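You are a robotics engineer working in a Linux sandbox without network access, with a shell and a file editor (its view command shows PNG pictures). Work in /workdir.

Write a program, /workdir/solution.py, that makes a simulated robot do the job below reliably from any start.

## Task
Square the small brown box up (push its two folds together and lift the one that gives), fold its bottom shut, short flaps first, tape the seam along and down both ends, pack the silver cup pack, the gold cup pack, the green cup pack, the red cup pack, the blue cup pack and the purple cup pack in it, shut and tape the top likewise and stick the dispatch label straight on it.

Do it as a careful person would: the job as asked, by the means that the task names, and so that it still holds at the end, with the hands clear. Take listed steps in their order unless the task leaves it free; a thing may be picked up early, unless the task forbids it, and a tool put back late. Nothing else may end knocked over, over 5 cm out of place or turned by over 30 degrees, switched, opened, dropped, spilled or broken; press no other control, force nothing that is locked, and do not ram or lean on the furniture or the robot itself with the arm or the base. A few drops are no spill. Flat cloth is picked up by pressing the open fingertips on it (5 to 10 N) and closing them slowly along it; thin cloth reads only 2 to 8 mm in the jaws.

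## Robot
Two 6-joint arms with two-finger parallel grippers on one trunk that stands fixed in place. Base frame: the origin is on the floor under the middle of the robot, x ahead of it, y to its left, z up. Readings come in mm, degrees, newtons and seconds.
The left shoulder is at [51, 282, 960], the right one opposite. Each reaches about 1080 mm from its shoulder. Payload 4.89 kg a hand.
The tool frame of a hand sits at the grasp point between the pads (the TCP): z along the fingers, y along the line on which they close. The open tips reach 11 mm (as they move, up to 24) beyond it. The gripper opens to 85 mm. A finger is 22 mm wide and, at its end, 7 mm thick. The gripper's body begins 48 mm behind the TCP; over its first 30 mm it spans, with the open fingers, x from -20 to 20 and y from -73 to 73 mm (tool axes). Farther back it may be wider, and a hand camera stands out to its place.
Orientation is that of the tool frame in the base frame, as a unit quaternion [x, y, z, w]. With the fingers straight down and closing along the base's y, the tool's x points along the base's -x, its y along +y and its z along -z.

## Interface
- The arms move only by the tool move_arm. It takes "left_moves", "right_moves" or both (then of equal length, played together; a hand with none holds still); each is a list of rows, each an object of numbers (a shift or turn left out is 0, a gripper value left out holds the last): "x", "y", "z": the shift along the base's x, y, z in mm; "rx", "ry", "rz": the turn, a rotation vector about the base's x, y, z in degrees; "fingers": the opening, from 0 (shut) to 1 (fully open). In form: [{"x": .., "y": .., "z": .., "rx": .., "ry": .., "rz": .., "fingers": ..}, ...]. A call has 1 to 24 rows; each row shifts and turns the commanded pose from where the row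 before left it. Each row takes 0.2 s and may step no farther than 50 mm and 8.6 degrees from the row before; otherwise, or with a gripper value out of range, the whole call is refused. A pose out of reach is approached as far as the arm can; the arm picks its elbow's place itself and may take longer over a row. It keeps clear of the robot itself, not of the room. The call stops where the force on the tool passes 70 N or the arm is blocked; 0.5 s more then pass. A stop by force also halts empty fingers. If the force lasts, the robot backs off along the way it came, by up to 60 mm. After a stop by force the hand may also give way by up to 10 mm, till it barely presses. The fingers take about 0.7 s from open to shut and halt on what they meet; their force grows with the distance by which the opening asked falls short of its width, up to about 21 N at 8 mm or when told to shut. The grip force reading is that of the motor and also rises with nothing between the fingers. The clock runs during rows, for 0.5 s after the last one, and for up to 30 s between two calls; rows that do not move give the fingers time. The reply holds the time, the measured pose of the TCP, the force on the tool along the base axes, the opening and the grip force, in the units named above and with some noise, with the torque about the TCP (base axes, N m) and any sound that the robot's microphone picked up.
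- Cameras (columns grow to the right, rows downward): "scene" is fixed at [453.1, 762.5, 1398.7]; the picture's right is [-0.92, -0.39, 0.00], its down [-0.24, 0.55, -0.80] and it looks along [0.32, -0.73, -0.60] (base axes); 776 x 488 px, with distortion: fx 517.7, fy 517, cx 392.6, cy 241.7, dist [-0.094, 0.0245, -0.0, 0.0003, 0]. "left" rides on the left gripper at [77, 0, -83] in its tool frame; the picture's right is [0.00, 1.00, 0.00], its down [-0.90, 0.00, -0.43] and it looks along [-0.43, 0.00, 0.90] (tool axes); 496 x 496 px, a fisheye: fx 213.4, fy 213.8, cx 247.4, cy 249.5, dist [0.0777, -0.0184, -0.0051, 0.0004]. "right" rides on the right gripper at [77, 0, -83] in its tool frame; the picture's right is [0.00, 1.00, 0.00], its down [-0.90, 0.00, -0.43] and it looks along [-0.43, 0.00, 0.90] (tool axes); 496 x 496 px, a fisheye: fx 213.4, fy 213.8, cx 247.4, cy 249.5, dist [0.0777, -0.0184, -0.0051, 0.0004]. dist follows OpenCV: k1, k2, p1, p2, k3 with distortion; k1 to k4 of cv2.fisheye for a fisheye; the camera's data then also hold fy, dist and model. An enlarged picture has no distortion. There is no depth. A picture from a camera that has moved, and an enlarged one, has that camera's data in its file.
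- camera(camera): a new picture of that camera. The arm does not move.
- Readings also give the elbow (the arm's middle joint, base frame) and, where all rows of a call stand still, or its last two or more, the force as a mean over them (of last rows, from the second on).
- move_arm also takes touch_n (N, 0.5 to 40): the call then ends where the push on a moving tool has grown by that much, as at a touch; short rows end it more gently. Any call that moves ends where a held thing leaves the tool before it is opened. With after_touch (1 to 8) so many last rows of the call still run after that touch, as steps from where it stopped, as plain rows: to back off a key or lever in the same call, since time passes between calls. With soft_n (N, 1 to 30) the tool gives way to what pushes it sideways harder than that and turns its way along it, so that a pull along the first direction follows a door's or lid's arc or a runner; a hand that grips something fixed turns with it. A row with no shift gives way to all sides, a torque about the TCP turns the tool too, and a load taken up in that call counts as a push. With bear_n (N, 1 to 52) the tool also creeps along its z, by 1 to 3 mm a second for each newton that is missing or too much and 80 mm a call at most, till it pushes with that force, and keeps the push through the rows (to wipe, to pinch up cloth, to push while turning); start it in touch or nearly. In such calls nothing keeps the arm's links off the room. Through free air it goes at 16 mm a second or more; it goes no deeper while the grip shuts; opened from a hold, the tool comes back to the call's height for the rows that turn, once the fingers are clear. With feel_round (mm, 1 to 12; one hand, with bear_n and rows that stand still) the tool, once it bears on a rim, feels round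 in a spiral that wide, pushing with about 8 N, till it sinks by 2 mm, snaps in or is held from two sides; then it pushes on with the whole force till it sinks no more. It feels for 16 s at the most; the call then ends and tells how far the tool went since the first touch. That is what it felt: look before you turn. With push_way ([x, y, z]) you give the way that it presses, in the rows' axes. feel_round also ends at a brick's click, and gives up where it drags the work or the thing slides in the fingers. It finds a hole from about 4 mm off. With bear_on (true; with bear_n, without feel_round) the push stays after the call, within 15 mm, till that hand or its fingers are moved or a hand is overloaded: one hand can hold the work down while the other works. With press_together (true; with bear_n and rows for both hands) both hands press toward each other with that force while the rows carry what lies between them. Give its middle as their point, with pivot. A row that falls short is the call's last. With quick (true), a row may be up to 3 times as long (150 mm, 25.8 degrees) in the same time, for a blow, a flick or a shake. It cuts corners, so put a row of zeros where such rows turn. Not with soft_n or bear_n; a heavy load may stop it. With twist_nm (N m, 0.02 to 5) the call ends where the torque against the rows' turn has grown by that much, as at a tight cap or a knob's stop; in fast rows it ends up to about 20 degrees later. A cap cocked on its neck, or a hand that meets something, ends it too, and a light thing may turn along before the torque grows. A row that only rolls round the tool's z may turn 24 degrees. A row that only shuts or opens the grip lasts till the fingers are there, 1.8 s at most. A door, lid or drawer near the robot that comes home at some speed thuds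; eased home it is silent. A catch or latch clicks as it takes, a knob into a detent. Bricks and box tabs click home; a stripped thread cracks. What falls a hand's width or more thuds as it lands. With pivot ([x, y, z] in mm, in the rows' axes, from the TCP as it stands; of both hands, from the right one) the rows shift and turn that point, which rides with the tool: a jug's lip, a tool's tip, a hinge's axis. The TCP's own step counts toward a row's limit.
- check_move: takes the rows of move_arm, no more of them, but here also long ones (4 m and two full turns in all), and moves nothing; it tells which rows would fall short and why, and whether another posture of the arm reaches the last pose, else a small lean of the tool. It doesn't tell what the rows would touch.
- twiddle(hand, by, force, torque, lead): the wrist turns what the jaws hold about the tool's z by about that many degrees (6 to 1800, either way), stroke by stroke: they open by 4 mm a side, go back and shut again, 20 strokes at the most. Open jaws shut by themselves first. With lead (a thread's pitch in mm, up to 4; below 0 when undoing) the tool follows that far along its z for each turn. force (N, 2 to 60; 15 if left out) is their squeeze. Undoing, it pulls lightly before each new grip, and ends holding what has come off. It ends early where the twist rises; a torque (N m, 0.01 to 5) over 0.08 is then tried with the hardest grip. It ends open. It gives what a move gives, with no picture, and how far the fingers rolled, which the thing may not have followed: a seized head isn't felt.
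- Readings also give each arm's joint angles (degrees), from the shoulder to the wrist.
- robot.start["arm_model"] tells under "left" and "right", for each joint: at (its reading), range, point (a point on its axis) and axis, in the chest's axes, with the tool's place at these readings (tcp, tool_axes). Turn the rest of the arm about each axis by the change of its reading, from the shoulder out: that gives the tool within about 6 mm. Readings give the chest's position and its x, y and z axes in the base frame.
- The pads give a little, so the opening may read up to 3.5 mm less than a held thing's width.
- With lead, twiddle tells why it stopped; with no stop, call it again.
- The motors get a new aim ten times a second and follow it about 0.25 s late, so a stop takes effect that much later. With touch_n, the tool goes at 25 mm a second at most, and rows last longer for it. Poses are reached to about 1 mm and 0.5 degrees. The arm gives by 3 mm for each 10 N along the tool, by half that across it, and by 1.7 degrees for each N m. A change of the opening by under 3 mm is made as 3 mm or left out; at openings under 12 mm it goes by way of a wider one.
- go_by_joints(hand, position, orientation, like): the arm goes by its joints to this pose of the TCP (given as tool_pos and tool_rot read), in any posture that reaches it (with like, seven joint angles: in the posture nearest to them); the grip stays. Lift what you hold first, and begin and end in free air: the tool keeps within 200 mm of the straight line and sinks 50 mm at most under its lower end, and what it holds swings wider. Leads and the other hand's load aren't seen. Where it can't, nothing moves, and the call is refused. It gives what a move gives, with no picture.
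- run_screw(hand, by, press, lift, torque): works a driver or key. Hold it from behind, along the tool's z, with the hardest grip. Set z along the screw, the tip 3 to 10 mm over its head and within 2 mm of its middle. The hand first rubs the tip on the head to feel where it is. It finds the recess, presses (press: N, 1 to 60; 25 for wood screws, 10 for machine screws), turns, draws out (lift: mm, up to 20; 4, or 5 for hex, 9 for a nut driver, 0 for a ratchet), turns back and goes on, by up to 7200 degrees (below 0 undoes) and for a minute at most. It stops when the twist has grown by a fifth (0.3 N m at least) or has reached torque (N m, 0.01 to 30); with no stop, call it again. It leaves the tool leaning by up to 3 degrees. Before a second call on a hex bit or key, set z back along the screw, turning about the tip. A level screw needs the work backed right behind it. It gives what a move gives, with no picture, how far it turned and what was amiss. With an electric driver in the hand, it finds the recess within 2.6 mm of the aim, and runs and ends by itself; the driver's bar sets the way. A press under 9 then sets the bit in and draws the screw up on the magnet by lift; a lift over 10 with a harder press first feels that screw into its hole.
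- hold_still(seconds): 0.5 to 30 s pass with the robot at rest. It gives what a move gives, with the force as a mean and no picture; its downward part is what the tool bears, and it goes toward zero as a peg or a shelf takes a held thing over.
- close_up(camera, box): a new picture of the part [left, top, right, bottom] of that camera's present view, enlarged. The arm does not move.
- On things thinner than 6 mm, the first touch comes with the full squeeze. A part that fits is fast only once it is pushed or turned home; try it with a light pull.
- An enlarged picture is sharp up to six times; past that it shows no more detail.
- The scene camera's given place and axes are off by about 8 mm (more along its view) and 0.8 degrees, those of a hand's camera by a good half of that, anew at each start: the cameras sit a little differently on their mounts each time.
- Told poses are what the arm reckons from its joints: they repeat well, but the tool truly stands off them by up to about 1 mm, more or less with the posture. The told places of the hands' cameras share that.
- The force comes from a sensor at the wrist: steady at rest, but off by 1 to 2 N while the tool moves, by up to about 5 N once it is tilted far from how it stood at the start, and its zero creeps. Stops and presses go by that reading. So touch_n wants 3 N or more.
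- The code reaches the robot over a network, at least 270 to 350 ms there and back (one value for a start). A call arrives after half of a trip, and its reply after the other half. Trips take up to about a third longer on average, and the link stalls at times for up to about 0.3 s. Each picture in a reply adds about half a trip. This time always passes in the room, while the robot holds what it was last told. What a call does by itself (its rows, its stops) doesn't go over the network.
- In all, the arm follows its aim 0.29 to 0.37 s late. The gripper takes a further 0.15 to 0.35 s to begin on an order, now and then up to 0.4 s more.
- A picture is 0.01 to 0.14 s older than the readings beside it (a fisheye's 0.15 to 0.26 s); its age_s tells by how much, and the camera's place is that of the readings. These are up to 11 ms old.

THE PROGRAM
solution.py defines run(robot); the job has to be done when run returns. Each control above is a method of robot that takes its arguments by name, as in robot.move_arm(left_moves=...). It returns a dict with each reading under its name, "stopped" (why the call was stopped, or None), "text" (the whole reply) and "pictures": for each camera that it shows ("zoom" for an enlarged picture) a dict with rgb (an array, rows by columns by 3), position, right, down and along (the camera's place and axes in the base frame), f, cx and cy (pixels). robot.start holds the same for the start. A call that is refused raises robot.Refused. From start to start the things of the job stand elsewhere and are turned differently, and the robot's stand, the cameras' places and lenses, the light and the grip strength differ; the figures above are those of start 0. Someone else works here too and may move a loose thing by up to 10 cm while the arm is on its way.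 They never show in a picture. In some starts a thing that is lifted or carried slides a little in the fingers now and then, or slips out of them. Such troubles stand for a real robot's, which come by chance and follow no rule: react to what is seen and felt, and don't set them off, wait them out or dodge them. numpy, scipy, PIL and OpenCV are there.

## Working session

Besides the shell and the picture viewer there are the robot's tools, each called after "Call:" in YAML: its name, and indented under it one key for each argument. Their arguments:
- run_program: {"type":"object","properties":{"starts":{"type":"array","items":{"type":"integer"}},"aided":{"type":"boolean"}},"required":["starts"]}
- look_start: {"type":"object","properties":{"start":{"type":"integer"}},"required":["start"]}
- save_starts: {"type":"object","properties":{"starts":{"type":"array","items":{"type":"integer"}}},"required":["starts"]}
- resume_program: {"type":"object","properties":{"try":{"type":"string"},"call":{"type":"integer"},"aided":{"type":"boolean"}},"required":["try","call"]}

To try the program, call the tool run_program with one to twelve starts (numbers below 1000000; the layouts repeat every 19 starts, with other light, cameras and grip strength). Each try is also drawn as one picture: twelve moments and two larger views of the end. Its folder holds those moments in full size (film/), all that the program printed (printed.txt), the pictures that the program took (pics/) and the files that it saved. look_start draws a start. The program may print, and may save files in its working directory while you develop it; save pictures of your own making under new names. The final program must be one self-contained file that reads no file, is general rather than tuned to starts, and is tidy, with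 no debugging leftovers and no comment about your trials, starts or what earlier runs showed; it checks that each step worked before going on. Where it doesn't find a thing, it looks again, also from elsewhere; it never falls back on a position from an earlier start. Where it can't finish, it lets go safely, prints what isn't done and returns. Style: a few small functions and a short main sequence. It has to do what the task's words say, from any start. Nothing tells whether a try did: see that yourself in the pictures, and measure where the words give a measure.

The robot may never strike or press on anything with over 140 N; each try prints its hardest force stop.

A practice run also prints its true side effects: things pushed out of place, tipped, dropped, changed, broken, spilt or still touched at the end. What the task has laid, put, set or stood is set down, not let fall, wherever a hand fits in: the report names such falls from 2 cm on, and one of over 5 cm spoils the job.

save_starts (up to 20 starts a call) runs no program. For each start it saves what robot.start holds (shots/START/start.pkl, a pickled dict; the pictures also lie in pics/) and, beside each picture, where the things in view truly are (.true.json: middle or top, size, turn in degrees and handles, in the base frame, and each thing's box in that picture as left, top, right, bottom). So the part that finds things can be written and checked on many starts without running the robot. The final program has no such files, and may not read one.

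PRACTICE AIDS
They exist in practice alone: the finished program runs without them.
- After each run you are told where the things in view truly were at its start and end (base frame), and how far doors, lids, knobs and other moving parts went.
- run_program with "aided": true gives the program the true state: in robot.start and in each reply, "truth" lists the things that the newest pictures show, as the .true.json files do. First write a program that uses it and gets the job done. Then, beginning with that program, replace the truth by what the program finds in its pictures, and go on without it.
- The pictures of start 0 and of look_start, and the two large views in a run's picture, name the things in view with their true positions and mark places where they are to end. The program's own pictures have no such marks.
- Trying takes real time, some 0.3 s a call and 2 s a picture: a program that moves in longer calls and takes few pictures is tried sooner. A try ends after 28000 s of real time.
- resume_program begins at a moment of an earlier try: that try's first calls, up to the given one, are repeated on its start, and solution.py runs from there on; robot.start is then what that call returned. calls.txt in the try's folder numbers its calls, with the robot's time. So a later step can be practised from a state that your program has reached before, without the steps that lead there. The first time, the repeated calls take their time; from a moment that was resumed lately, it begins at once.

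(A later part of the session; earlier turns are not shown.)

```bash
cd /workdir/dev; sed -n 1,420p d_steps.py
```

```text
# ---------------------------------------------------------------- squaring the box

UPSIDE_DOWN, UPRIGHT = TABLE + FLAP + WALL + 1, TABLE + WALL + 2


def slide_route(flat, things):
    """The way for the flat box to where both hands reach its folds, clear of the other things."""
    def room(place):
        return min(25, place.gap(222, 143, things))

    def crowding(route):
        return sum((25 - room(a.toward(b, s))) ** 2 for a, b in zip(route, route[1:]) for s in np.linspace(0, 1, 8))

    goal = max((Place(715, y, TABLE, 90) for y in range(130, 291, 5)),
               key=lambda g: min(room(g), Place(*g.at(23), 90).gap(273, 35, things)) - abs(g.origin[1] - 200) / 50)
    return min(([flat, Place(*flat.at(aside), flat.yaw), goal] for aside in (0, 15, 30, -15)), key=crowding)


def on_flat_box(flat, height):
    poses = {}
    for side, u, camera in (("left", 120, 0), ("right", -120, 180)):
        point = flat.at(u, 0, height)
        poses[side] = tip_on(point, UP, reaching(side, point, flat.yaw + camera), 0.5)
    return poses


def slide_flat_box(arms, bench):
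    """Presses on the flat box with both hands and slides it till it lies well for squaring."""
    for _ in range(5):
        flat = find_flat_box(arms)
        truth(arms, "box")  # dev
        route = slide_route(flat, bench.things())
        if flat.near(route[-1], 10, 3):
            return flat
        arms.both(on_flat_box(flat, 170), on_flat_box(flat, 70))
        still = locate(arms.views(*HANDS), [FLAT_BOX], "brown", flat, (30, 30), 5, 0.35)
        if still and still.near(flat, 8, 2):
            log("   route", *[vec(*p.origin[:2], p.yaw) for p in route], round(route[-1].gap(222, 143, bench.things())))  # dev
            arms.both(on_flat_box(flat, 20))
            arms.both(on_flat_box(flat, 0), step=6)
            note(arms, "pressed")  # dev
            arms.both(*[on_flat_box(place, 0) for place in route[1:]], step=8, swing=2)
            arms.both(on_flat_box(route[-1], 60), step=20)
        arms.home(*HANDS)
    raise Trouble("the flat box does not slide")


def squaring_poses(flat, angle):
    """The left hand backs the left fold, the right one lifts the right fold till the short walls stand at the angle."""
    squeeze = np.interp(angle, [8, 32], [1, 0])
    drift = -110 * np.interp(angle, [30, 120], [0, 1])
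    lean = np.interp(angle, [45, 118], [0, 44])
    height = 2 + 22 * sin(lean)
    overhang = max(0, height - CARD) * np.tan(np.radians(max(0, angle - 90)))
    left = flat.at(220 - 9 * squeeze + CARD * sin(angle) + overhang + drift, 0, height)
    right = flat.at(-218 + 8 * squeeze + 180 * (1 - cos(angle)) - CARD * sin(angle) + 8 * min(0, cos(angle)) + drift,
                    0, max(2, 180 * sin(angle) - 4.3))
    return {"left": tip_at(left, flat.hand(0, 0, lean), 0.5, -11),
            "right": tip_at(right, flat.hand(180, 180, np.interp(angle, [70, 118], [0, 15])), 0.5, -11)}


def lift_fold(arms, flat):
    """Pushes the folds together and lifts the right one, well past square, so that the box stays open."""
    def beside(distance, height=2):
        return {h: tip_at(flat.at(s * distance, 0, height), flat.hand(90 - 90 * s), 0.5) for h, s in zip(HANDS, (1, -1))}

    arms.both(beside(237, 170), beside(237, 30))
    arms.both(beside(237), step=12)
    arms.both(beside(221.5), step=2)
    arms.rest()
    note(arms, "squeezed")  # dev
    arms.both(*[squaring_poses(flat, a) for a in (4, 6, 8, 12, 16, 20, 24, 28, 32)], step=4, swing=4)
    arms.both(*[squaring_poses(flat, a) for a in (*range(36, 91, 6), 97, 104, 111, 118)], step=8, swing=4)
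    arms.rest(4)
    note(arms, "over")  # dev
    arms.move(step=12, right=[tip_at(flat.at(-325.5 + 180 * (1 - cos(a)) - CARD * sin(a), 0, 180 * sin(a) - 4.3),
                                     flat.hand(180), 0.5, -11) for a in range(105, 44, -10)])
    arms.move(left=[shifted(arms.aim["left"], 20 * flat.u + 100 * UP)],
              right=[shifted(arms.aim["right"], -15 * flat.u + 70 * UP)])
    return Place(*flat.at(-17.5), flat.yaw)


def square_up(arms, bench):
    for _ in range(3):
        bench.box, bench.wall_angle = find_box(arms, lying_shape, lift_fold(arms, slide_flat_box(arms, bench)), 55)
        if bench.box and bench.wall_angle > 30:
            return
    raise Trouble("the box does not open")


def flap_grips(rim, R, wall_angle=90, out=0, opening=0.0):
    """Both hands on the short bottom flaps of a box that lies along y, and is then turned by R about its rim's middle."""
    across = vec(0, -cos(wall_angle), sin(wall_angle))
    grips = {}
    for side, sign, dip in (("left", 1, 28), ("right", -1, 12)):
        tool = axes(X * cos(dip) - across * sin(dip), -across)
        point = vec(-78, sign * (HALF_LONG + CARD / 2), 0) + 15 * across - out * tool[:, 2]
        grips[side] = rim + R @ point, R @ tool, opening
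    return grips


def tip_up(arms, lying, wall_angle, goal):
    """Takes the lying box by its short bottom flaps, works its corners square and stands it bottom up at the goal."""
    def on_table(angle, lift=0, **how):
        rim = vec(-47, -HALF_WIDE * cos(angle), CARD + HALF_WIDE * sin(angle) + lift)
        return flap_grips(lying.origin + R0 @ rim, R0, angle, **how)

    def tipped(pitch, angle=90, lift=10):
        rim = start + (goal.origin - start) * pitch / 90
        rim[2] = TABLE + 93.6 * cos(pitch) + 188 * sin(pitch) + lift
        yaw = np.interp(pitch, [0, 30, 90], [lying.yaw, 90, goal.yaw])
        return flap_grips(rim, turn(UP, yaw - 90) @ turn(Y, pitch), angle)

    R0 = turn(UP, lying.yaw - 90)
    start = lying.origin - 47 * R0[:, 0]
    before = on_table(wall_angle, out=70, opening=0.6)
    arms.both({h: (vec(*before[h][0][:2], 980), hand(180), 0.6) for h in HANDS}, before)
    arms.both(on_table(wall_angle, opening=0.6), step=15)
    arms.grip(0, *HANDS)
    note(arms, "flaps gripped")  # dev
    arms.both(*[on_table(a, 2) for a in np.linspace(wall_angle, 90, 4)[1:]], step=10)
    arms.both(*[tipped(p) for p in (0, 10, 20, 30)], step=20, swing=5)
    arms.both(*[tipped(30, a) for a in (105, 120, 135, 142)], step=10)
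    arms.rest(3)
    note(arms, "worked")  # dev
    arms.both(*[tipped(30, a) for a in (135, 120, 105, 90)], step=10)
    arms.both(*[tipped(p) for p in range(40, 91, 10)], step=20, swing=5)
    arms.both(tipped(90, lift=0.5), step=3)
    note(arms, "stood")  # dev
    arms.grip(0.5, *HANDS)
    arms.both({h: (arms.aim[h][0] + 55 * UP, goal.hand(90), 0.5) for h in HANDS})


def set_by_flaps(arms, box, goal, way):
    """Takes the open box by two upright flaps (the left hand's at the azimuth way), sets it at the goal and finds it."""
    def grips(share, lift, opening):
        at = box.toward(goal, share)
        out = heading(at.yaw + way) * ((HALF_LONG if way == 0 else HALF_WIDE) + CARD / 2)
        return {h: (at.at(z=75 + lift) + s * out, at.hand(way + 90), opening) for h, s in zip(HANDS, (1, -1))}

    arms.both(grips(0, 55, 0.6))
    arms.both(grips(0, 0, 0.6), step=15)
    arms.grip(0, *HANDS)
    note(arms, "regripped")  # dev
    arms.both(*[grips(s, 4, 0) for s in np.linspace(0, 1, 7)], step=12, swing=5)
    arms.both(grips(1, 0, 0), step=3)
    arms.grip(0.5, *HANDS)
    arms.both(grips(1, 50, 0.5))
    return find_standing_box(arms, goal, FLAP, "the box does not stand open where it was set")


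def stand_up(arms, bench):
    bench.look_at_cups(arms)
    goal = bench.room_for_box(705, 160, UPSIDE_DOWN, 70, 30)
    tip_up(arms, bench.box, bench.wall_angle, goal)
    box = find_standing_box(arms, goal, FLAP, "the box does not stand")
    bench.box = set_by_flaps(arms, box, bench.room_for_box(705, 150, UPSIDE_DOWN, 36, 18), 0)


# ---------------------------------------------------------------- folding the flaps

def on_flap(box, way, angle, R, opening, along=0, off=-2, lever=None):
    """Fingertips on the flap of the wall at azimuth way, folded by the angle. The lever shortens as it folds."""
    out = heading(box.yaw + way)
    normal = out * cos(angle) + UP * sin(angle)
    hinge = box.at(0, along, -4) + out * HALF_LONG if way in (0, 180) else box.at(along) + out * HALF_WIDE
    lever = lever or np.interp(angle, [0, 60, 90, 160], [78, 56, 52, 45])
    return tip_on(hinge + lever * (UP * cos(angle) - out * sin(angle)) + normal * (CARD + off), normal, R, opening)


def short_flaps(box, angle, off=-2):
    return {"left": on_flap(box, 0, angle, box.hand(0, 180, np.interp(angle, [0, 60], [10, 3])), 0.4, off=off),
            "right": on_flap(box, 180, angle, box.hand(180, 180, np.interp(angle, [100, 150], [20, 5])), 0.4, off=off)}


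def long_flaps(box, angle, off=-2):
    return {"left": on_flap(box, 90, angle, box.hand(90, 90, 30), 0.4, -25, off),
            "right": on_flap(box, -90, angle, box.hand(-90, -145, 18), 0.3, -20, off)}


def crease_short_flaps(arms, box, seconds, sides=HANDS):
    """Folds them on, far into the box, so that they spring back to level."""
    arms.both(*[short_flaps(box, a) for a in (120, 135, 150, 160)], step=8, sides=sides)
    arms.rest(seconds)
    note(arms, "creased")  # dev
    arms.both(*[short_flaps(box, a) for a in (145, 130, 110, 90, 70)], step=15, sides=sides)
    arms.rise(95, *sides)


def fold_long_flaps(arms, box, *sides):
    """Tells whether they went down; a short flap that has sprung up stops them."""
    outside = long_flaps(box, 0, 20)
    arms.both({h: raised(outside[h], 50) for h in sides}, outside, sides=sides)
    if arms.both(*[long_flaps(box, a) for a in (0, 15, 30)], step=5, touch=15, sides=sides):
        arms.both(outside, step=10, sides=sides)
        arms.rise(60, *sides)
        return False
    arms.both(*[long_flaps(box, a) for a in (45, 60, 75, 90)], long_flaps(box, 90, -10), step=7, sides=sides)
    arms.rest(2)
    note(arms, "long flaps down")  # dev
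    return True


def hold_seam(arms, box):
    """Changes to one finger of the right hand on each long flap, and finds the box shut."""
    def over(height, way=-135):
        return tip_at(box.at(38, 0, CARD + height), box.hand(way, way, 35), 1.0, 11)

    arms.both({h: raised(pose, 90) for h, pose in long_flaps(box, 90).items()}, step=15)
    arms.home("left")
    arms.move(right=[over(100), over(62)])
    arms.move(right=[over(28), over(6, -119)], step=8, swing=4)
    arms.move(right=[over(-10, -119)], step=3)
    note(arms, "seam held")  # dev
    return find_standing_box(arms, box, CARD, "the flaps do not lie shut", ["left"])


def fold_bottom(arms, bench):
    for seconds in (5, 12):
        box = bench.box
        outside = short_flaps(box, 0, 15)
        arms.both({h: raised(outside[h], 55) for h in HANDS}, outside)
        arms.both(*[short_flaps(box, a) for a in range(0, 106, 15)], step=8)
        crease_short_flaps(arms, box, seconds)
        if fold_long_flaps(arms, box, *HANDS):
            bench.box = hold_seam(arms, box)
            return
        bench.box = find_standing_box(arms, box, FLAP, "the box has given way")
    raise Trouble("the short flaps do not stay down")


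def fold_top(arms, bench):
    """The goods keep the near short flap from being creased, so the right hand holds it till a long flap covers it."""
    def flaps(angle, off=-2):
        R = box.hand(180, 180, np.interp(angle, [0, 100], [20, 50]))
        near = on_flap(box, 180, angle, R, 0.0, np.interp(angle, [0, 90], [0, -40]), off,
                       np.interp(angle, [0, 60, 100], [78, 52, 34]))
        return {**short_flaps(box, angle, off), "right": near}

    box = find_standing_box(arms, bench.box, FLAP, "the packed box does not stand open")
    box = set_by_flaps(arms, box, Place(705, 150, UPRIGHT, 36), 90)
    outside = flaps(0, 15)
    arms.both({h: raised(outside[h], 55) for h in HANDS}, outside)
    arms.both(*[flaps(a) for a in range(0, 106, 15)], step=8)
    arms.move(right=[flaps(105, -8)["right"]], step=3)
    crease_short_flaps(arms, box, 5, ["left"])
    require(fold_long_flaps(arms, box, "left"), "a short flap is in the way of the long ones")
    arms.move(right=[withdrawn(arms.aim["right"], 40), withdrawn(arms.aim["right"], 130)], step=20)
    require(fold_long_flaps(arms, box, "right"), "a short flap is in the way of the long ones")
    bench.box = hold_seam(arms, box)


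# ---------------------------------------------------------------- taping

LEG = 40
ROLLER, ROLL_RIM = vec(237, -34, 0), vec(143, 78, -24)
GRASP = (vec(50, 0, 3), axes(vec(cos(60), 0, -sin(60)), -X))
ON_ROLL = turn(Y, -21.6) @ turn(X, -90)
TOP_GRASP = (vec(50, 0, -1), ON_ROLL.T @ hand(180))


def gun_hand(origin, G, held=GRASP, opening=0.0):
    """The hand's pose for the gun with its handle's middle at origin and with axes G."""
    return origin + G @ held[0], G @ held[1], opening


def roller_at(box, held, u, z, slope, n=0):
    """The hand's pose for the gun upright over the seam, its handle rising by slope from the way it goes."""
    G = axes(box.n, -(box.u * cos(slope) + UP * sin(slope)))
    return gun_hand(box.at(u, n, z) - G @ ROLLER, G, held)


def gun_tipped(gun, held, angle, lift=0):
    """The hand's pose for the gun tipped up on the rim of its roll. Lifted level, it would swing down in the jaws."""
    G = turn(UP, np.interp(angle, [0, 72], [gun.yaw, 15])) @ turn(heading(-15), -angle)
    return gun_hand(gun.at(*ROLL_RIM[:2], max(0, 5 - 0.7 * angle) - 29 + lift) - G @ ROLL_RIM, G, held)


def slipped(slide, swing, aside=0, twist=0):
    return GRASP[0] + vec(slide, aside, 0), turn(Y, swing) @ turn(UP, twist) @ GRASP[1]


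def handle_seat(arms):
    """How the left hand sits on the handle as its camera sees it (see slipped); NaN where it is far from the grasp."""
    def model(view, seat):
        held = slipped(*seat)
        return [view.local(position + (HANDLE - held[0]) @ held[1] @ R.T)]

    views, (position, R, _) = arms.views("left"), arms.pose("left")
    seat, share = fit(views, model, (0, 0, 0, 0), (5, 5, 2, 2), "red", (60, 40, 30, 20, 12, 6, 3, 3))
    log("   seat", seat, round(share, 2), "grip", arms.reply["left_grip_force"], "true", true_seat(arms))  # dev
    return seat if share > 0.3 else seat * np.nan


def grasp_gun(arms):
    """Finds the gun, sees from close by that it still lies there, and grips its handle."""
    for _ in range(4):
        gun = find_gun(arms)
        grasp = gun_hand(gun.origin, gun.R, opening=1.0)
        arms.move(left=[raised(grasp, 110), raised(grasp, 70)])
        close = locate(arms.views("left"), [HANDLE, HUB], "red", gun, (30, 30), 10)
        truth(arms, "gun")  # dev
        if close and close.near(gun, 10, 4):
            grasp = gun_hand(close.origin, close.R, opening=1.0)
            arms.move(left=[raised(grasp, 25), grasp], step=12)
            arms.grip(0, "left")
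            if abs(arms.width("left") - 22) < 4:
                return close
            arms.grip(1, "left")
        arms.rise(120, "left")
    raise Trouble("the tape gun is not to be gripped")


def feel(arms, free, guess, force, give):
    """Tells how far beyond the guess the left hand has to go to push with the force; give is in mm per newton."""
    way = unit(guess[0] - free[0])
    arms.move(left=[free], step=6, swing=4)
    arms.rest()
    zero = arms.force("left")
    for farther in range(-3, 19, 3):
        arms.move(left=[shifted(guess, farther * way)], step=4)
        arms.rest()
        push = (zero - arms.force("left")) @ way
        log("   feel", round(farther, 1), round(push, 1))  # dev
        if push > 4:
            farther += give * (force - push)
            arms.move(left=[shifted(guess, farther * way)], step=4)
            return farther
    raise Trouble("the box is not where it was seen")


def roll_tape(arms, box, held):
    """Rolls the tape up the near end, along the seam and down the far end, and cuts it."""
    def at(*stop):
        return roller_at(box, held, *stop)

    def roll(*stops, step=6):
        arms.move(left=[at(*s) for s in stops], step=step, swing=4 if step < 20 else 5)
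        note(arms, "roll %s" % (np.round(stops[-1], 1),), ["left"])  # dev

    arms.heard = []
    for force in (7.5, 10):
        near = feel(arms, at(-158, -LEG, 110), at(-137, -LEG, 110), force, 1.4)
        roll((near - 137, -4, 110), (near - 143, 10, 110), (near - 140, 18, 110), step=4)
        if "rip" in arms.heard:
            break
        roll((-160, 18, 110))
    require("rip" in arms.heard, "the tape does not stick")
    top = 9 - feel(arms, at(-122, 21, 108), at(-122, 9, 108), 7.5, 0.7)
    roll((-100, top, 105))
    beside = tip_at(box.at(-10, -58, CARD), box.hand(-125, -125, 35), 0.0, 11)
    arms.move(right=[raised(arms.aim["right"], 35), raised(beside, 25)], step=12)
    arms.move(right=[raised(beside, -9)], step=4)
    roll((0, top, 80), (120, top, 42), step=12)
    roll((131, top, 38), (142, top, 36), (150, 2, 35), step=4)
    far = 135 - feel(arms, at(151, -14, 35), at(135, -14, 35), 7.5, 1.3)
    low = -LEG + (142 - far)  # the wall swings the roller down by as much as it pushes it out
    roll((far, low, 35))
    handle_seat(arms)  # dev
    arms.heard = []
    for harder in (0, 2, 4):
        roll((far - harder, low, 35), (far + 1 - harder, low, 50), step=3)
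        if arms.heard[-1:] == ["snap"]:
            break
    require(arms.heard[-1:] == ["snap"], "the tape is not cut")


def carry_gun(arms, poses, step, swing=5):
    """Tells whether the gun is still in the hand."""
    def lost():
        return arms.width("left") < 10

    return not (lost() or arms.move(left=poses, step=step, swing=swing, lost=lost))


def bring_gun(arms, box, gun):
    """Takes the gripped gun to the near end of the box. Tells how it is held there, or None if it has shifted much."""
    seat = handle_seat(arms)
    carry_gun(arms, [gun_tipped(gun, GRASP, angle) for angle in (7, 20, 38, 55, 72)], 10, 4)
    note(arms, "tipped", ["left"])  # dev
    over = [roller_at(box, GRASP, *stop) for stop in ((-20, 70, 90, 230), (-100, 85, 100, 90), (-175, 80, 110))]
    for way in [gun_tipped(gun, GRASP, 72, 70), *over], [roller_at(box, GRASP, -175, -LEG, 110)]:
        if not carry_gun(arms, way, 25):
            return None
        slide, swing = (handle_seat(arms) - seat)[:2]
        if not (abs(slide) < 12 and abs(swing) < 6):
            return None
    return slipped(slide, swing)


def lay_gun_over(arms, place):
    """A gun that has slipped out mostly stands on its roll. It is then drawn toward its place and tipped over."""
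    arms.home("left")
    view = next(look_from(arms, "left", GUN_LOOKS))
    gun = locate([view], [HANDLE @ ON_ROLL.T, HUB @ ON_ROLL.T], "red", Place(720, 520, TABLE + 30, 0), (200, 220), 70, 0.7)
    truth(arms, "gun")  # dev
    if gun:
        grasp = gun_hand(gun.origin, gun.R @ ON_ROLL, TOP_GRASP, 0.85)
        goal = Place(*np.minimum(place.origin, (680, 620, np.inf)), place.yaw)
        arms.move(left=[within_reach("left", raised(grasp, 170)), raised(grasp, 60)])
        arms.move(left=[grasp], step=5, touch=10)
        arms.grip(0, "left")
        note(arms, "on roll gripped", ["left"])  # dev
        carry_gun(arms, [gun_tipped(goal, TOP_GRASP, angle) for angle in (90, 72, 60, 48)], 10, 4)
        note(arms, "laid over", ["left"]); truth(arms, "gun", "scene")  # dev
        arms.grip(0.6, "left")
        arms.move(left=[withdrawn(arms.aim["left"], 80)], step=8)
        truth(arms, "gun", "scene")  # dev


def put_gun_back(arms, box, place, held):
    """From anywhere on its way over the box. The table sets the gun level again if it has swung in the jaws."""
    now = arms.aim["left"]
    end = np.sign((now[0] - box.origin) @ box.u)
    back = [roller_at(box, held, 125 * end, 85, 92 - 8 * end, 100), roller_at(box, held, 0, 65, 90, 245),
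            gun_tipped(place, held, 72, 70), gun_tipped(place, held, 72, 45)]
    if (carry_gun(arms, [shifted(now, 35 * end * box.u + 5 * UP)], 12)
            and carry_gun(arms, [roller_at(box, held, 180 * end, 75, 90 - 20 * end)], 15) and carry_gun(arms, back, 25)
```

```bash
cd /workdir/dev; sed -n 421,830p d_steps.py; cat e_main.py
```

```text
            and carry_gun(arms, [gun_tipped(place, held, angle) for angle in (72, 55, 38, 20, 7, 0)], 5, 4)):
        handle_seat(arms)  # dev
        arms.grip(1, "left")
        arms.move(left=[withdrawn(arms.aim["left"], 110)])
    else:
        arms.grip(1, "left")
        lay_gun_over(arms, place)


def tape_seam(arms, bench):
    """The right hand holds the flaps down meanwhile. A gun that shifts much in the jaws is laid down and taken anew."""
    place = None
    for _ in range(8):
        gun, held = grasp_gun(arms), None
        place = place or gun
        try:
            held = bring_gun(arms, bench.box, gun)
            if held:
                roll_tape(arms, bench.box, held)
        finally:
            put_gun_back(arms, bench.box, place, held or GRASP)
        if held:
            bench.box = find_standing_box(arms, bench.box, CARD, "the tape does not hold the flaps")
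            return
    raise Trouble("the tape gun slips in the jaws")


# ---------------------------------------------------------------- turning the box over

def quarter_turn(arms, box, goal, heights, offset):
    """Clamps the long walls between the hands and rolls the box away by a quarter turn.

    heights tell how far it reaches below the middle of its walls, before and after; the hands are offset from there."""
    def clamp(share, gap=-5, lift=0):
        roll, at = 90 * share, box.toward(goal, share)
        middle = vec(*at.origin[:2], TABLE + heights[0] * cos(roll) + heights[1] * sin(roll) + lift)
        R = at.R @ turn(Y, roll)
        poses = {}
        for side, out in zip(HANDS, (at.n, -at.n)):
            tool = axes(R @ vec(cos(28), 0, -sin(28)) * cos(28) - out * sin(28), out)
            poses[side] = tip_on(middle + R @ offset + out * (HALF_WIDE + CARD + gap), out, tool, 0.5)
        return poses

    start = clamp(0, 25)
    arms.both({h: (vec(*start[h][0][:2], 1000), clamp(0.5)[h][1], 0.5) for h in HANDS}, start)
    arms.both(clamp(0), step=5)
    note(arms, "clamped")  # dev
    arms.both(clamp(0, lift=10), step=5)
    arms.both(*[clamp(s, lift=10) for s in np.linspace(0, 1, 10)[1:]], step=20, swing=5)
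    note(arms, "rolled")  # dev
    arms.both(clamp(1, lift=-1), step=3)
    arms.both(clamp(1, 25, -1), step=8)


def turn_over(arms, bench):
    """From standing on its top flaps to standing on its taped bottom."""
    bench.look_at_cups(arms)
    goal = bench.room_for_box(710, 130, UPRIGHT, 0, 32)
    on_end = Place(*bench.box.toward(goal, 0.5).origin, 0)
    quarter_turn(arms, bench.box, on_end, (WALL / 2 + FLAP + 1, HALF_LONG + CARD), vec(-10, 0, 20))
    truth(arms, "box", "scene")  # dev
    quarter_turn(arms, on_end, goal, (HALF_LONG + CARD, WALL / 2 + CARD), vec(-35, 0, 5))
    arms.both({h: (arms.aim[h][0] + 170 * UP, goal.hand(way, way, 28), 0.5) for h, way in zip(HANDS, (90, -90))})
    bench.box = find_standing_box(arms, goal, FLAP, "the box does not stand on its bottom")


# ---------------------------------------------------------------- packing

# Places (u, n, and the hand's azimuth and least lean) that leave the far third of the box free for its short flap.
SLOTS = ((-16, 0, 360, 10), (12, 51, 270, 15), (12, -51, 90, 15), (-83, 0, 360, 10), (-55, 51, 270, 15), (-55, -51, 90, 15))
CUP_GRIP = CUP_HIGH - 14
OVER_FLAPS = UPRIGHT + FLAP + CUP_GRIP + 30
BESIDE_BOX = (vec(710, -70, OVER_FLAPS), hand(215, 215, 10), 0.9)
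RIM_WAY = 260


def cup_grasp(foot, camera, lean, opening=0.9):
    return foot + CUP_GRIP * UP, hand(camera, camera, lean), opening


def over_flaps(pose):
    return within_reach("right", at_height(pose, OVER_FLAPS))


def hand_room(bench, pose, lift=80):
    """The least room round the right hand and wrist, up to 15 mm; less also where they cannot be lifted from there."""
    position, R, opening = pose
    fingers = [block([-11, 0, 11], vec(-1, 1) * (42.5 * opening + out), [z]) for out, z in ((8, 17), (8, -10), (20, -32))]
    knuckles = block([-20, 20], np.linspace(-1, 1, 5) * (62 + 11 * opening), [-48, -78])
    body = [radius * heading(a) - back * UP for a in range(0, 360, 45) for radius, back in ((52, 85), (44, 130), (44, 170))]
    joint = np.outer((80, 120, 160), axes(R[:, 2], to_shoulder("right", pose) * (1, 1, 0))[:, 0] @ R) - 200 * UP
    points = position + np.vstack([*fingers, knuckles, body, joint, block([60, 100], [-25, 25], [-76, -110])]) @ R.T
    return min(bench.room(points, bench.in_box(position), position).min(), 3 * (points[:, 2].min() - bench.floor(position)),
               15 - 3 * overreach("right", raised(pose, lift)))


def free_way(bench, foot, liked, least):
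    """The azimuth and lean of the hand that leave it most room at the pack, near the liked azimuth."""
    return max(product(range(95, 326, 10), (least, 20)),
               key=lambda way: hand_room(bench, cup_grasp(foot, *way)) - abs(way[0] - liked) / 50 - way[1] / 5)


def holds_cup(arms):
    arms.rest()
    return arms.read("right", "grip_force") > 1


def squeeze_cup(arms, width):
    """Gently, for the cups are thin. Tells whether there is a pack between the fingers; if not, they open again."""
    opening = arms.aim["right"][2]
    arms.grip((width - 6) / 85, "right")
    held = holds_cup(arms)
    note(arms, "cup gripped, force %s" % arms.reply["right_grip_force"], ["right"])  # dev
    if not held:
        arms.grip(opening, "right")
    return held


def carry_cup(arms, poses, step):
    """Tells whether the pack is still in the hand."""
    return not arms.move(right=[opened(p, arms.aim["right"][2]) for p in poses], step=step, lost=lambda: not holds_cup(arms))


def set_down(arms, pose):
    """Feels for the floor, as the pack may have slid down in the fingers, and opens them as the pose says."""
    arms.move(right=[opened(raised(pose, -6), arms.aim["right"][2])], step=3, touch=4)
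    note(arms, "set %.0f" % (arms.aim["right"][0] - pose[0])[2], ["right"])  # dev
    arms.grip(pose[2], "right")
    arms.rest()


def grasp_cup(arms, colour, foot, way):
    """Goes down to the pack in stages, seeing that it is still there, and grips it. Tells whether it was."""
    for height in (110, 50):
        arms.move(right=[within_reach("right", raised(cup_grasp(foot, *way), height))])
        expected, foot = foot, locate_cups(arms.views("right"), [colour], foot, (40, 40)).get(colour)
        truth(arms, colour)  # dev
        if foot is None or np.linalg.norm(foot - expected) > 10:
            return False
    arms.move(right=[cup_grasp((foot + expected) / 2, *way)], step=12)
    log("   way", way)  # dev
    return squeeze_cup(arms, CUP_WIDE)


def low_way(bench, grasp, way, camera):
    """As low as the other things allow to a spot beside the box, where the hand turns to the camera's azimuth."""
    def poses(u, aside, height):
        start, end = grasp[0] + (height - CUP_GRIP) * UP, bench.box.at(u, -aside, TABLE - UPRIGHT + height)
        return ([within_reach("right", cup_grasp(foot, *way, grasp[2])) for foot in np.linspace(start, end, 9)]
                + [cup_grasp(end, azimuth, way[1], grasp[2]) for azimuth in np.linspace(way[0], camera, 4)[1:]])

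    def merit(spot):
        feet = np.array([pose[0] - CUP_GRIP * UP for pose in poses(*spot)])
        room = min(10, bench.room(feet).min() - CUP_WIDE / 2, *[hand_room(bench, pose, 0) for pose in poses(*spot)])
        return room - spot[2] / 15 - np.linalg.norm(np.subtract(spot[:2], (60, 150))) / 30

    best = max(product(range(-30, 91, 30), (155, 185, 215, 245), (20, 100)), key=merit)
    log("   low way", best, round(merit(best), 1))  # dev
    return [poses(*best)[i] for i in (0, 8, 9, 10, 11)]


def stow_cup(arms, route, place):
    """Carries the gripped pack along the route and into the box, and sets it down. Tells whether it stands there."""
    high = [raised(route[-1], 100), over_flaps(route[-1]), over_flaps(place), raised(place, 110), raised(place, 33)]
    high = [within_reach("right", pose) for pose in high]
    if not (carry_cup(arms, route[:1], 12) and carry_cup(arms, route[1:], 20) and carry_cup(arms, high, 45)):
        return False
    set_down(arms, place)
    arms.move(right=[raised(place, 50)], step=25)
    stands = rim_shown(arms.views("right")[0], place[0] - CUP_GRIP * UP, 8)
    log("   stands", round(stands, 2), true_sag(arms))  # dev
    return stands > 0.55


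def slot_pose(bench, u, n, camera, lean):
    """The hand's pose at the slot, moved a little if something is in the way there, and the room that it then has."""
    def pose(du, dn):
        return cup_grasp(bench.box.at(u + du, n + dn, BOX_FLOOR - UPRIGHT), bench.box.yaw + camera, lean, (CUP_WIDE + 7) / 85)

    def room(shift):
        return min(0, bench.room(pose(*shift)[0], True) - CUP_WIDE / 2 - 2, hand_room(bench, pose(*shift), 0) + 4)

    best = max(product(range(-21, min(22, 16 - u), 3), range(-15, 16, 3)), key=lambda shift: room(shift) - np.hypot(*shift) / 9)
    return pose(*best), room(best)


def pack_cup(arms, bench, colour):
    """Packs it into the first slot that has room and that the hand reaches. Tells whether that worked."""
    def choice(u, n, camera, lean):
        way = free_way(bench, foot, camera, lean)
        place, room = slot_pose(bench, u, n, camera, way[1])
        return (room < -2, overreach("right", at_height(place, OVER_FLAPS)) > 33), way, place, camera

    foot = bench.cups.pop(colour)
    (crowded, _), way, place, camera = min((choice(*slot) for slot in SLOTS), key=lambda c: c[0])
    require(not crowded, "a fallen cup pack leaves no room in the box")
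    log("   slot", (place[0] - bench.box.origin) @ bench.box.R, camera)  # dev
    packed = grasp_cup(arms, colour, foot, way) and stow_cup(arms, low_way(bench, arms.aim["right"], way, camera), place)
    arms.move(right=[within_reach("right", raised(arms.aim["right"], 40)), over_flaps(arms.aim["right"]), BESIDE_BOX])
    if packed:
        bench.packed[colour] = place[0] - CUP_GRIP * UP
    return packed


def look_down_on(arms, point):
    arms.move(right=[within_reach("right", (vec(point[0], point[1] - 77, OVER_FLAPS - 20), hand(95), 0.9))])
    return arms.views("right")


def find_strays(arms, bench, guesses, count):
    """Looks down on the likeliest of the guesses, till so many of them have proved to be packs."""
    for _ in range(count + 4):
        if guesses and len(bench.strays) < count:
            guess = max(guesses, key=lambda s: s.score)
            found = locate_strays(look_down_on(arms, guess.origin), bench, guess.origin, (25, 25))
            stray = max(found, key=lambda s: s.score)
            log("   stray", guess.origin, round(guess.score, 2), "->", stray.origin, stray.yaw, stray.lies, round(stray.score, 2))  # dev
            truth(arms, "cup pack")  # dev
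            if stray.score > 0.66 and (bench.in_box(stray.origin) or stray_way(bench, stray)):
                bench.strays.append(stray)
            guesses = [other for other in guesses if not other.near(guess, 45, 360)]
    bench.strays.sort(key=lambda s: not bench.in_box(s.origin))


def take_stock(arms, bench):
    """Sees which packs stand in their slots and on the table, and where the others have got to."""
    bench.box = find_standing_box(arms, bench.box, FLAP, "the box does not stand open", ["right"])
    inside = look_down_on(arms, bench.box.origin)
    bench.packed = {colour: foot for colour, foot in bench.packed.items() if rim_shown(inside[0], foot, 10) > 0.6}
    bench.cups, bench.strays, missing = {}, [], [colour for colour in CUP_TINTS if colour not in bench.packed]
    if missing:
        beside = list(look_from(arms, "right", CUP_LOOKS))
        bench.cups = locate_cups(beside, missing)
        arms.move(right=[BESIDE_BOX])
    log("   stock", list(bench.packed), list(bench.cups)); truth(arms, "cup pack")  # dev
    if len(bench.cups) < len(missing):
        guesses = (locate_strays(inside, bench, bench.box.origin, (110, 70))
                   + locate_strays(beside, bench, vec(790, -125, TABLE), (200, 195)))
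        find_strays(arms, bench, guesses, len(missing) - len(bench.cups))
    arms.move(right=[BESIDE_BOX])


def stray_grasp(middle, camera, lean, roll, width):
    return middle + 4 * UP, hand(camera, camera, lean) @ turn(X, roll), min(1, (width + 14) / 85)


def way_down(bench, grasp):
    """From over the flaps to just over the grasp; into the box, upright through its middle."""
    entry = within_reach("right", raised(grasp, 110))
    if bench.in_box(grasp[0]):
        entry = bench.box.at(z=50), axes(-UP, grasp[1][:, 0]), grasp[2]
    return [over_flaps(entry), entry, raised(grasp, 55)]


def stray_way(bench, stray):
    """The values for stray_grasp that leave the hand most room, if any do. A pack that lies may be taken by its ends."""
    def room(way):
        return hand_room(bench, stray_grasp(stray.origin, *way), 55)

    ways = []
    for angle, lean in product(range(0, 360, 90 if stray.lies else 15), range(-25, 26, 5)):
        by_ends = stray.lies and angle % 180
        rolls = (0,) if not stray.lies else (-8, 0, 8) if by_ends else range(-15, 16, 5)
        ways += [((stray.yaw + angle - 75) % 360 + 75, lean, roll, CUP_HIGH if by_ends else CUP_WIDE) for roll in rolls]
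    best = max((way for way in ways if way[0] <= 350), key=lambda way: room(way) - (abs(way[1]) + abs(way[2]) + way[3]) / 10)
    log("   stray way", best, round(room(best), 1))  # dev
    return best if room(best) > -9 else None


def lodged(bench, stray):
    """Whether it has fallen into the near part of the box, where it may stay, so that the hand cannot get at it."""
    return bench.in_box(stray.origin) and (stray.origin - bench.box.origin) @ bench.box.u < 15 and not stray_way(bench, stray)


def clear_stray(arms, bench, stray):
    """Puts it on a free part of the table; one that lies, with its rim toward RIM_WAY. Gives it there, or None."""
    def merit(goal):
        room = hand_room(bench, stray_grasp(goal.origin, camera, *way[1:])) + min(50, bench.room(goal.origin))
        return room - np.linalg.norm(goal.origin[:2] - (740, -170)) / 10

    way = stray_way(bench, stray)
    require(way, "the hand has no room at a fallen cup pack")
    grasp = stray_grasp(stray.origin, *way)
    camera = (way[0] - stray.yaw + RIM_WAY - 75) % 360 + 75 if stray.lies else 180
    spots = product(range(660, 841, 20), range(-260, -79, 20))
    goal = max((Stray(x, y, TABLE, RIM_WAY, stray.lies) for x, y in spots), key=merit)
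    there = stray_grasp(goal.origin, camera, *way[1:])
    halfway = at_height(stray_grasp(goal.origin, (way[0] + camera) / 2, 0, 0, way[3]), OVER_FLAPS - 50)
    down = way_down(bench, grasp)
    arms.move(right=down[:2])
    require(not arms.move(right=down[2:], step=5, swing=3, touch=10), "the way to a fallen cup pack is barred")
    arms.move(right=[grasp], step=5, touch=8)
    if squeeze_cup(arms, way[3]) and carry_cup(arms, [*down[::-1], halfway, raised(there, 100), raised(there, 25)], 25):
        set_down(arms, there)
        arms.move(right=[withdrawn(arms.aim["right"], 70)], step=20)
        return goal
    arms.move(right=[raised(arms.aim["right"], 55), over_flaps(arms.aim["right"])], step=25)


def tip_stray(arms, stray):
    """Turns the pack by a quarter, so that one with its rim toward RIM_WAY comes to stand."""
    def leaning(middle, lean):
        return middle, hand(RIM_WAY - 180, RIM_WAY, lean), 0.9

    grasp, after = leaning(stray.origin, 55), Stray(*stray.origin[:2], TABLE, 0, not stray.lies)
    arms.move(right=[at_height(arms.aim["right"], TABLE + 160), (stray.origin + 130 * UP, hand(200), 0.9),
                     leaning(stray.origin + 130 * UP, 0), raised(grasp, 80), raised(grasp, 45)])
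    arms.move(right=[grasp], step=5, touch=8)
    if squeeze_cup(arms, CUP_WIDE) and carry_cup(arms, [leaning(stray.origin + 30 * UP, lean) for lean in (55, -35)], 12):
        set_down(arms, leaning(after.origin, -35))
    arms.move(right=[withdrawn(arms.aim["right"], 70)], step=20)


def pack(arms, bench):
    """Packs that have fallen are taken out of the box at once, and stood up when the others are out of the way."""
    arms.move(left=[GUN_LOOKS[0]], right=[BESIDE_BOX])
    loose = []
    for _ in range(24):
        if loose and (bench.in_box(loose[0].origin) or not bench.cups):
            stray = clear_stray(arms, bench, loose[0])
            if stray and not bench.cups:
                tip_stray(arms, stray)
        elif bench.cups and pack_cup(arms, bench, min(bench.cups, key=list(CUP_TINTS).index)) and bench.cups:
            continue
        take_stock(arms, bench)
        loose = [stray for stray in bench.strays if not lodged(bench, stray)]
        if not (loose or bench.cups):
            break
    require(len(bench.packed) + len(bench.strays) - len(loose) == len(CUP_TINTS), "a cup pack is missing from the box")


# ---------------------------------------------------------------- labelling

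def pinch(place, skew, u, z, pitch, opening=0.0):
    """The fingers one above the other, their tips at (u, z), pointing along u but for the skew, and down by the pitch."""
    R = turn(place.n, pitch) @ axes(heading(place.yaw + skew), heading(place.yaw + skew - 90))
    return tip_at(place.at(u - 8 * sin(skew), 0, z), R, opening)


def take_label(arms):
    """By the end that stands out from the feeder, aslant where the arm does not reach it straight. Gives the skew."""
    label = find_label(arms)
    truth(arms, "label")  # dev
    skew = next((s for s in (0, 10, 20) if np.linalg.norm(to_shoulder("right", pinch(label, s, -40, 4, 28))) < 805), 30)
    at = partial(pinch, label, skew)
    arms.move(right=[at(-120, 130, 35, 0.35), at(-80, 20, 28, 0.35)])
    arms.move(right=[at(-40, 2, 28, 0.35)], step=8)
    arms.grip(0, "right")
    note(arms, "label pinched %d" % skew, ["right"])  # dev
    arms.move(right=[at(-40, 12, 28), at(-45, 30, 28)], step=4)
    arms.move(right=[at(-100, 90, 28), at(-150, 160, 25)], step=15)
    return skew


def lay_label(arms, spot, at):
    """Lowers the drooping label till its far end sticks, and presses it on from end to end.

    Its glue clings to the right hand's finger too, so the left hand holds it down while that lets go."""
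    def dab(u, z):
        return tip_at(spot.at(u, 0, z), spot.hand(0), 0.6)

    def press(*us):
        for u in us:
            arms.move(left=[at_height(arms.aim["left"], dab(u, 13)[0][2])], step=12)
            arms.move(left=[dab(u, 13), dab(u, -7)], step=6)
            arms.rest()
            note(arms, "dab")  # dev

    arms.move(right=[at(-25, 70, 20)], step=8)
    arms.move(right=[at(-27, 55, 20), at(-35, 39, 26), at(-39, 25, 32), at(-40, 18, 36)], step=3)
    arms.move(left=[shifted(dab(40, 115), 90 * spot.n), dab(40, 65), dab(40, 25)])
    press(42, 18)
    arms.move(right=[at(-36, 24, 36)], step=3)
    arms.grip(0.18, "right")
    for u in (-42, -50, -60): arms.move(right=[at(u, 24 + (-36 - u) * 0.23, 36, 0.18)], step=3); note(arms, "pull")  # dev
    arms.move(right=[at(-75, 33, 36, 0.18)], step=3)
    note(arms, "pull")  # dev
    arms.move(right=[at(-150, 65, 30, 0.18)], step=20)
    press(-6, -28, -48)
    arms.home("right")
    arms.rise(120, "left")


def label_box(arms, bench):
    spot = Place(*bench.box.at(0, 40), bench.box.yaw)
    overlook = facing(spot.at(20, 130, 190), spot.origin, spot.yaw + 110)
    for _ in range(3):
        at = partial(pinch, spot, take_label(arms))
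        arms.move(right=[at(-25, 105, 20)], left=[overlook], step=25, swing=5)
        view = arms.views("left")[0]
        hanging = view.pixels(view.local(level_grid(spot.at(5, 20, 83), (10, 10), 2)))
        log("   hanging", np.median(view.sample(view.channel("brown"), hanging))); truth(arms, "label")  # dev
        if np.median(view.sample(view.channel("brown"), hanging)) < -0.1:
            lay_label(arms, spot, at)
            break
    arms.move(left=[overlook])
    stuck = locate(arms.views("left"), [LABEL], "white", Place(*spot.at(z=5), spot.yaw), (40, 40), 20)
    truth(arms, "label")  # dev
    box = find_standing_box(arms, bench.box, CARD, "the box is not shut")
    require(stuck and stuck.near(Place(*box.at(0, 40), box.yaw), 25, 5), "the label is not straight on the box")


# ---------------------------------------------------------------- the job

STEPS = (("square the box up", square_up), ("stand it bottom up", stand_up), ("fold the bottom shut", fold_bottom),
         ("tape the bottom", tape_seam), ("turn the box over", turn_over), ("pack the cup packs", pack),
         ("fold the top shut", fold_top), ("tape the top", tape_seam), ("stick the label on", label_box))


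def let_go(arms):
    """Lowers what the hands hold till it rests, opens them and takes them away from the work."""
    arms.aim = {h: opened(arms.pose(h), arms.aim[h][2]) for h in HANDS}
    for side in (h for h in HANDS if arms.holds[h]):
        with suppress(Trouble, arms.robot.Refused):
            arms.move(step=5, touch=5, **{side: [at_height(arms.aim[side], TABLE + 30)]})
        arms.grip(0.8, side)
    with suppress(Trouble, arms.robot.Refused):
        arms.home(*HANDS)


def run(robot):
    arms, todo = Arms(robot), list(STEPS)
    arms.robot = Tap(robot)  # dev
    try:
        bench = resumed(arms, todo) or Bench(arms)  # dev: bench = Bench(arms)
        while todo:
            begin(arms, bench, todo)  # dev
            todo[0][1](arms, bench)
            todo.pop(0)
    except (Trouble, robot.Refused) as trouble:
        log("TROUBLE", trouble); truth(arms, "box", "scene")  # dev
        let_go(arms)
        print(f"Stopped, because {trouble}. Not done: {', '.join(name for name, _ in todo)}.")
```

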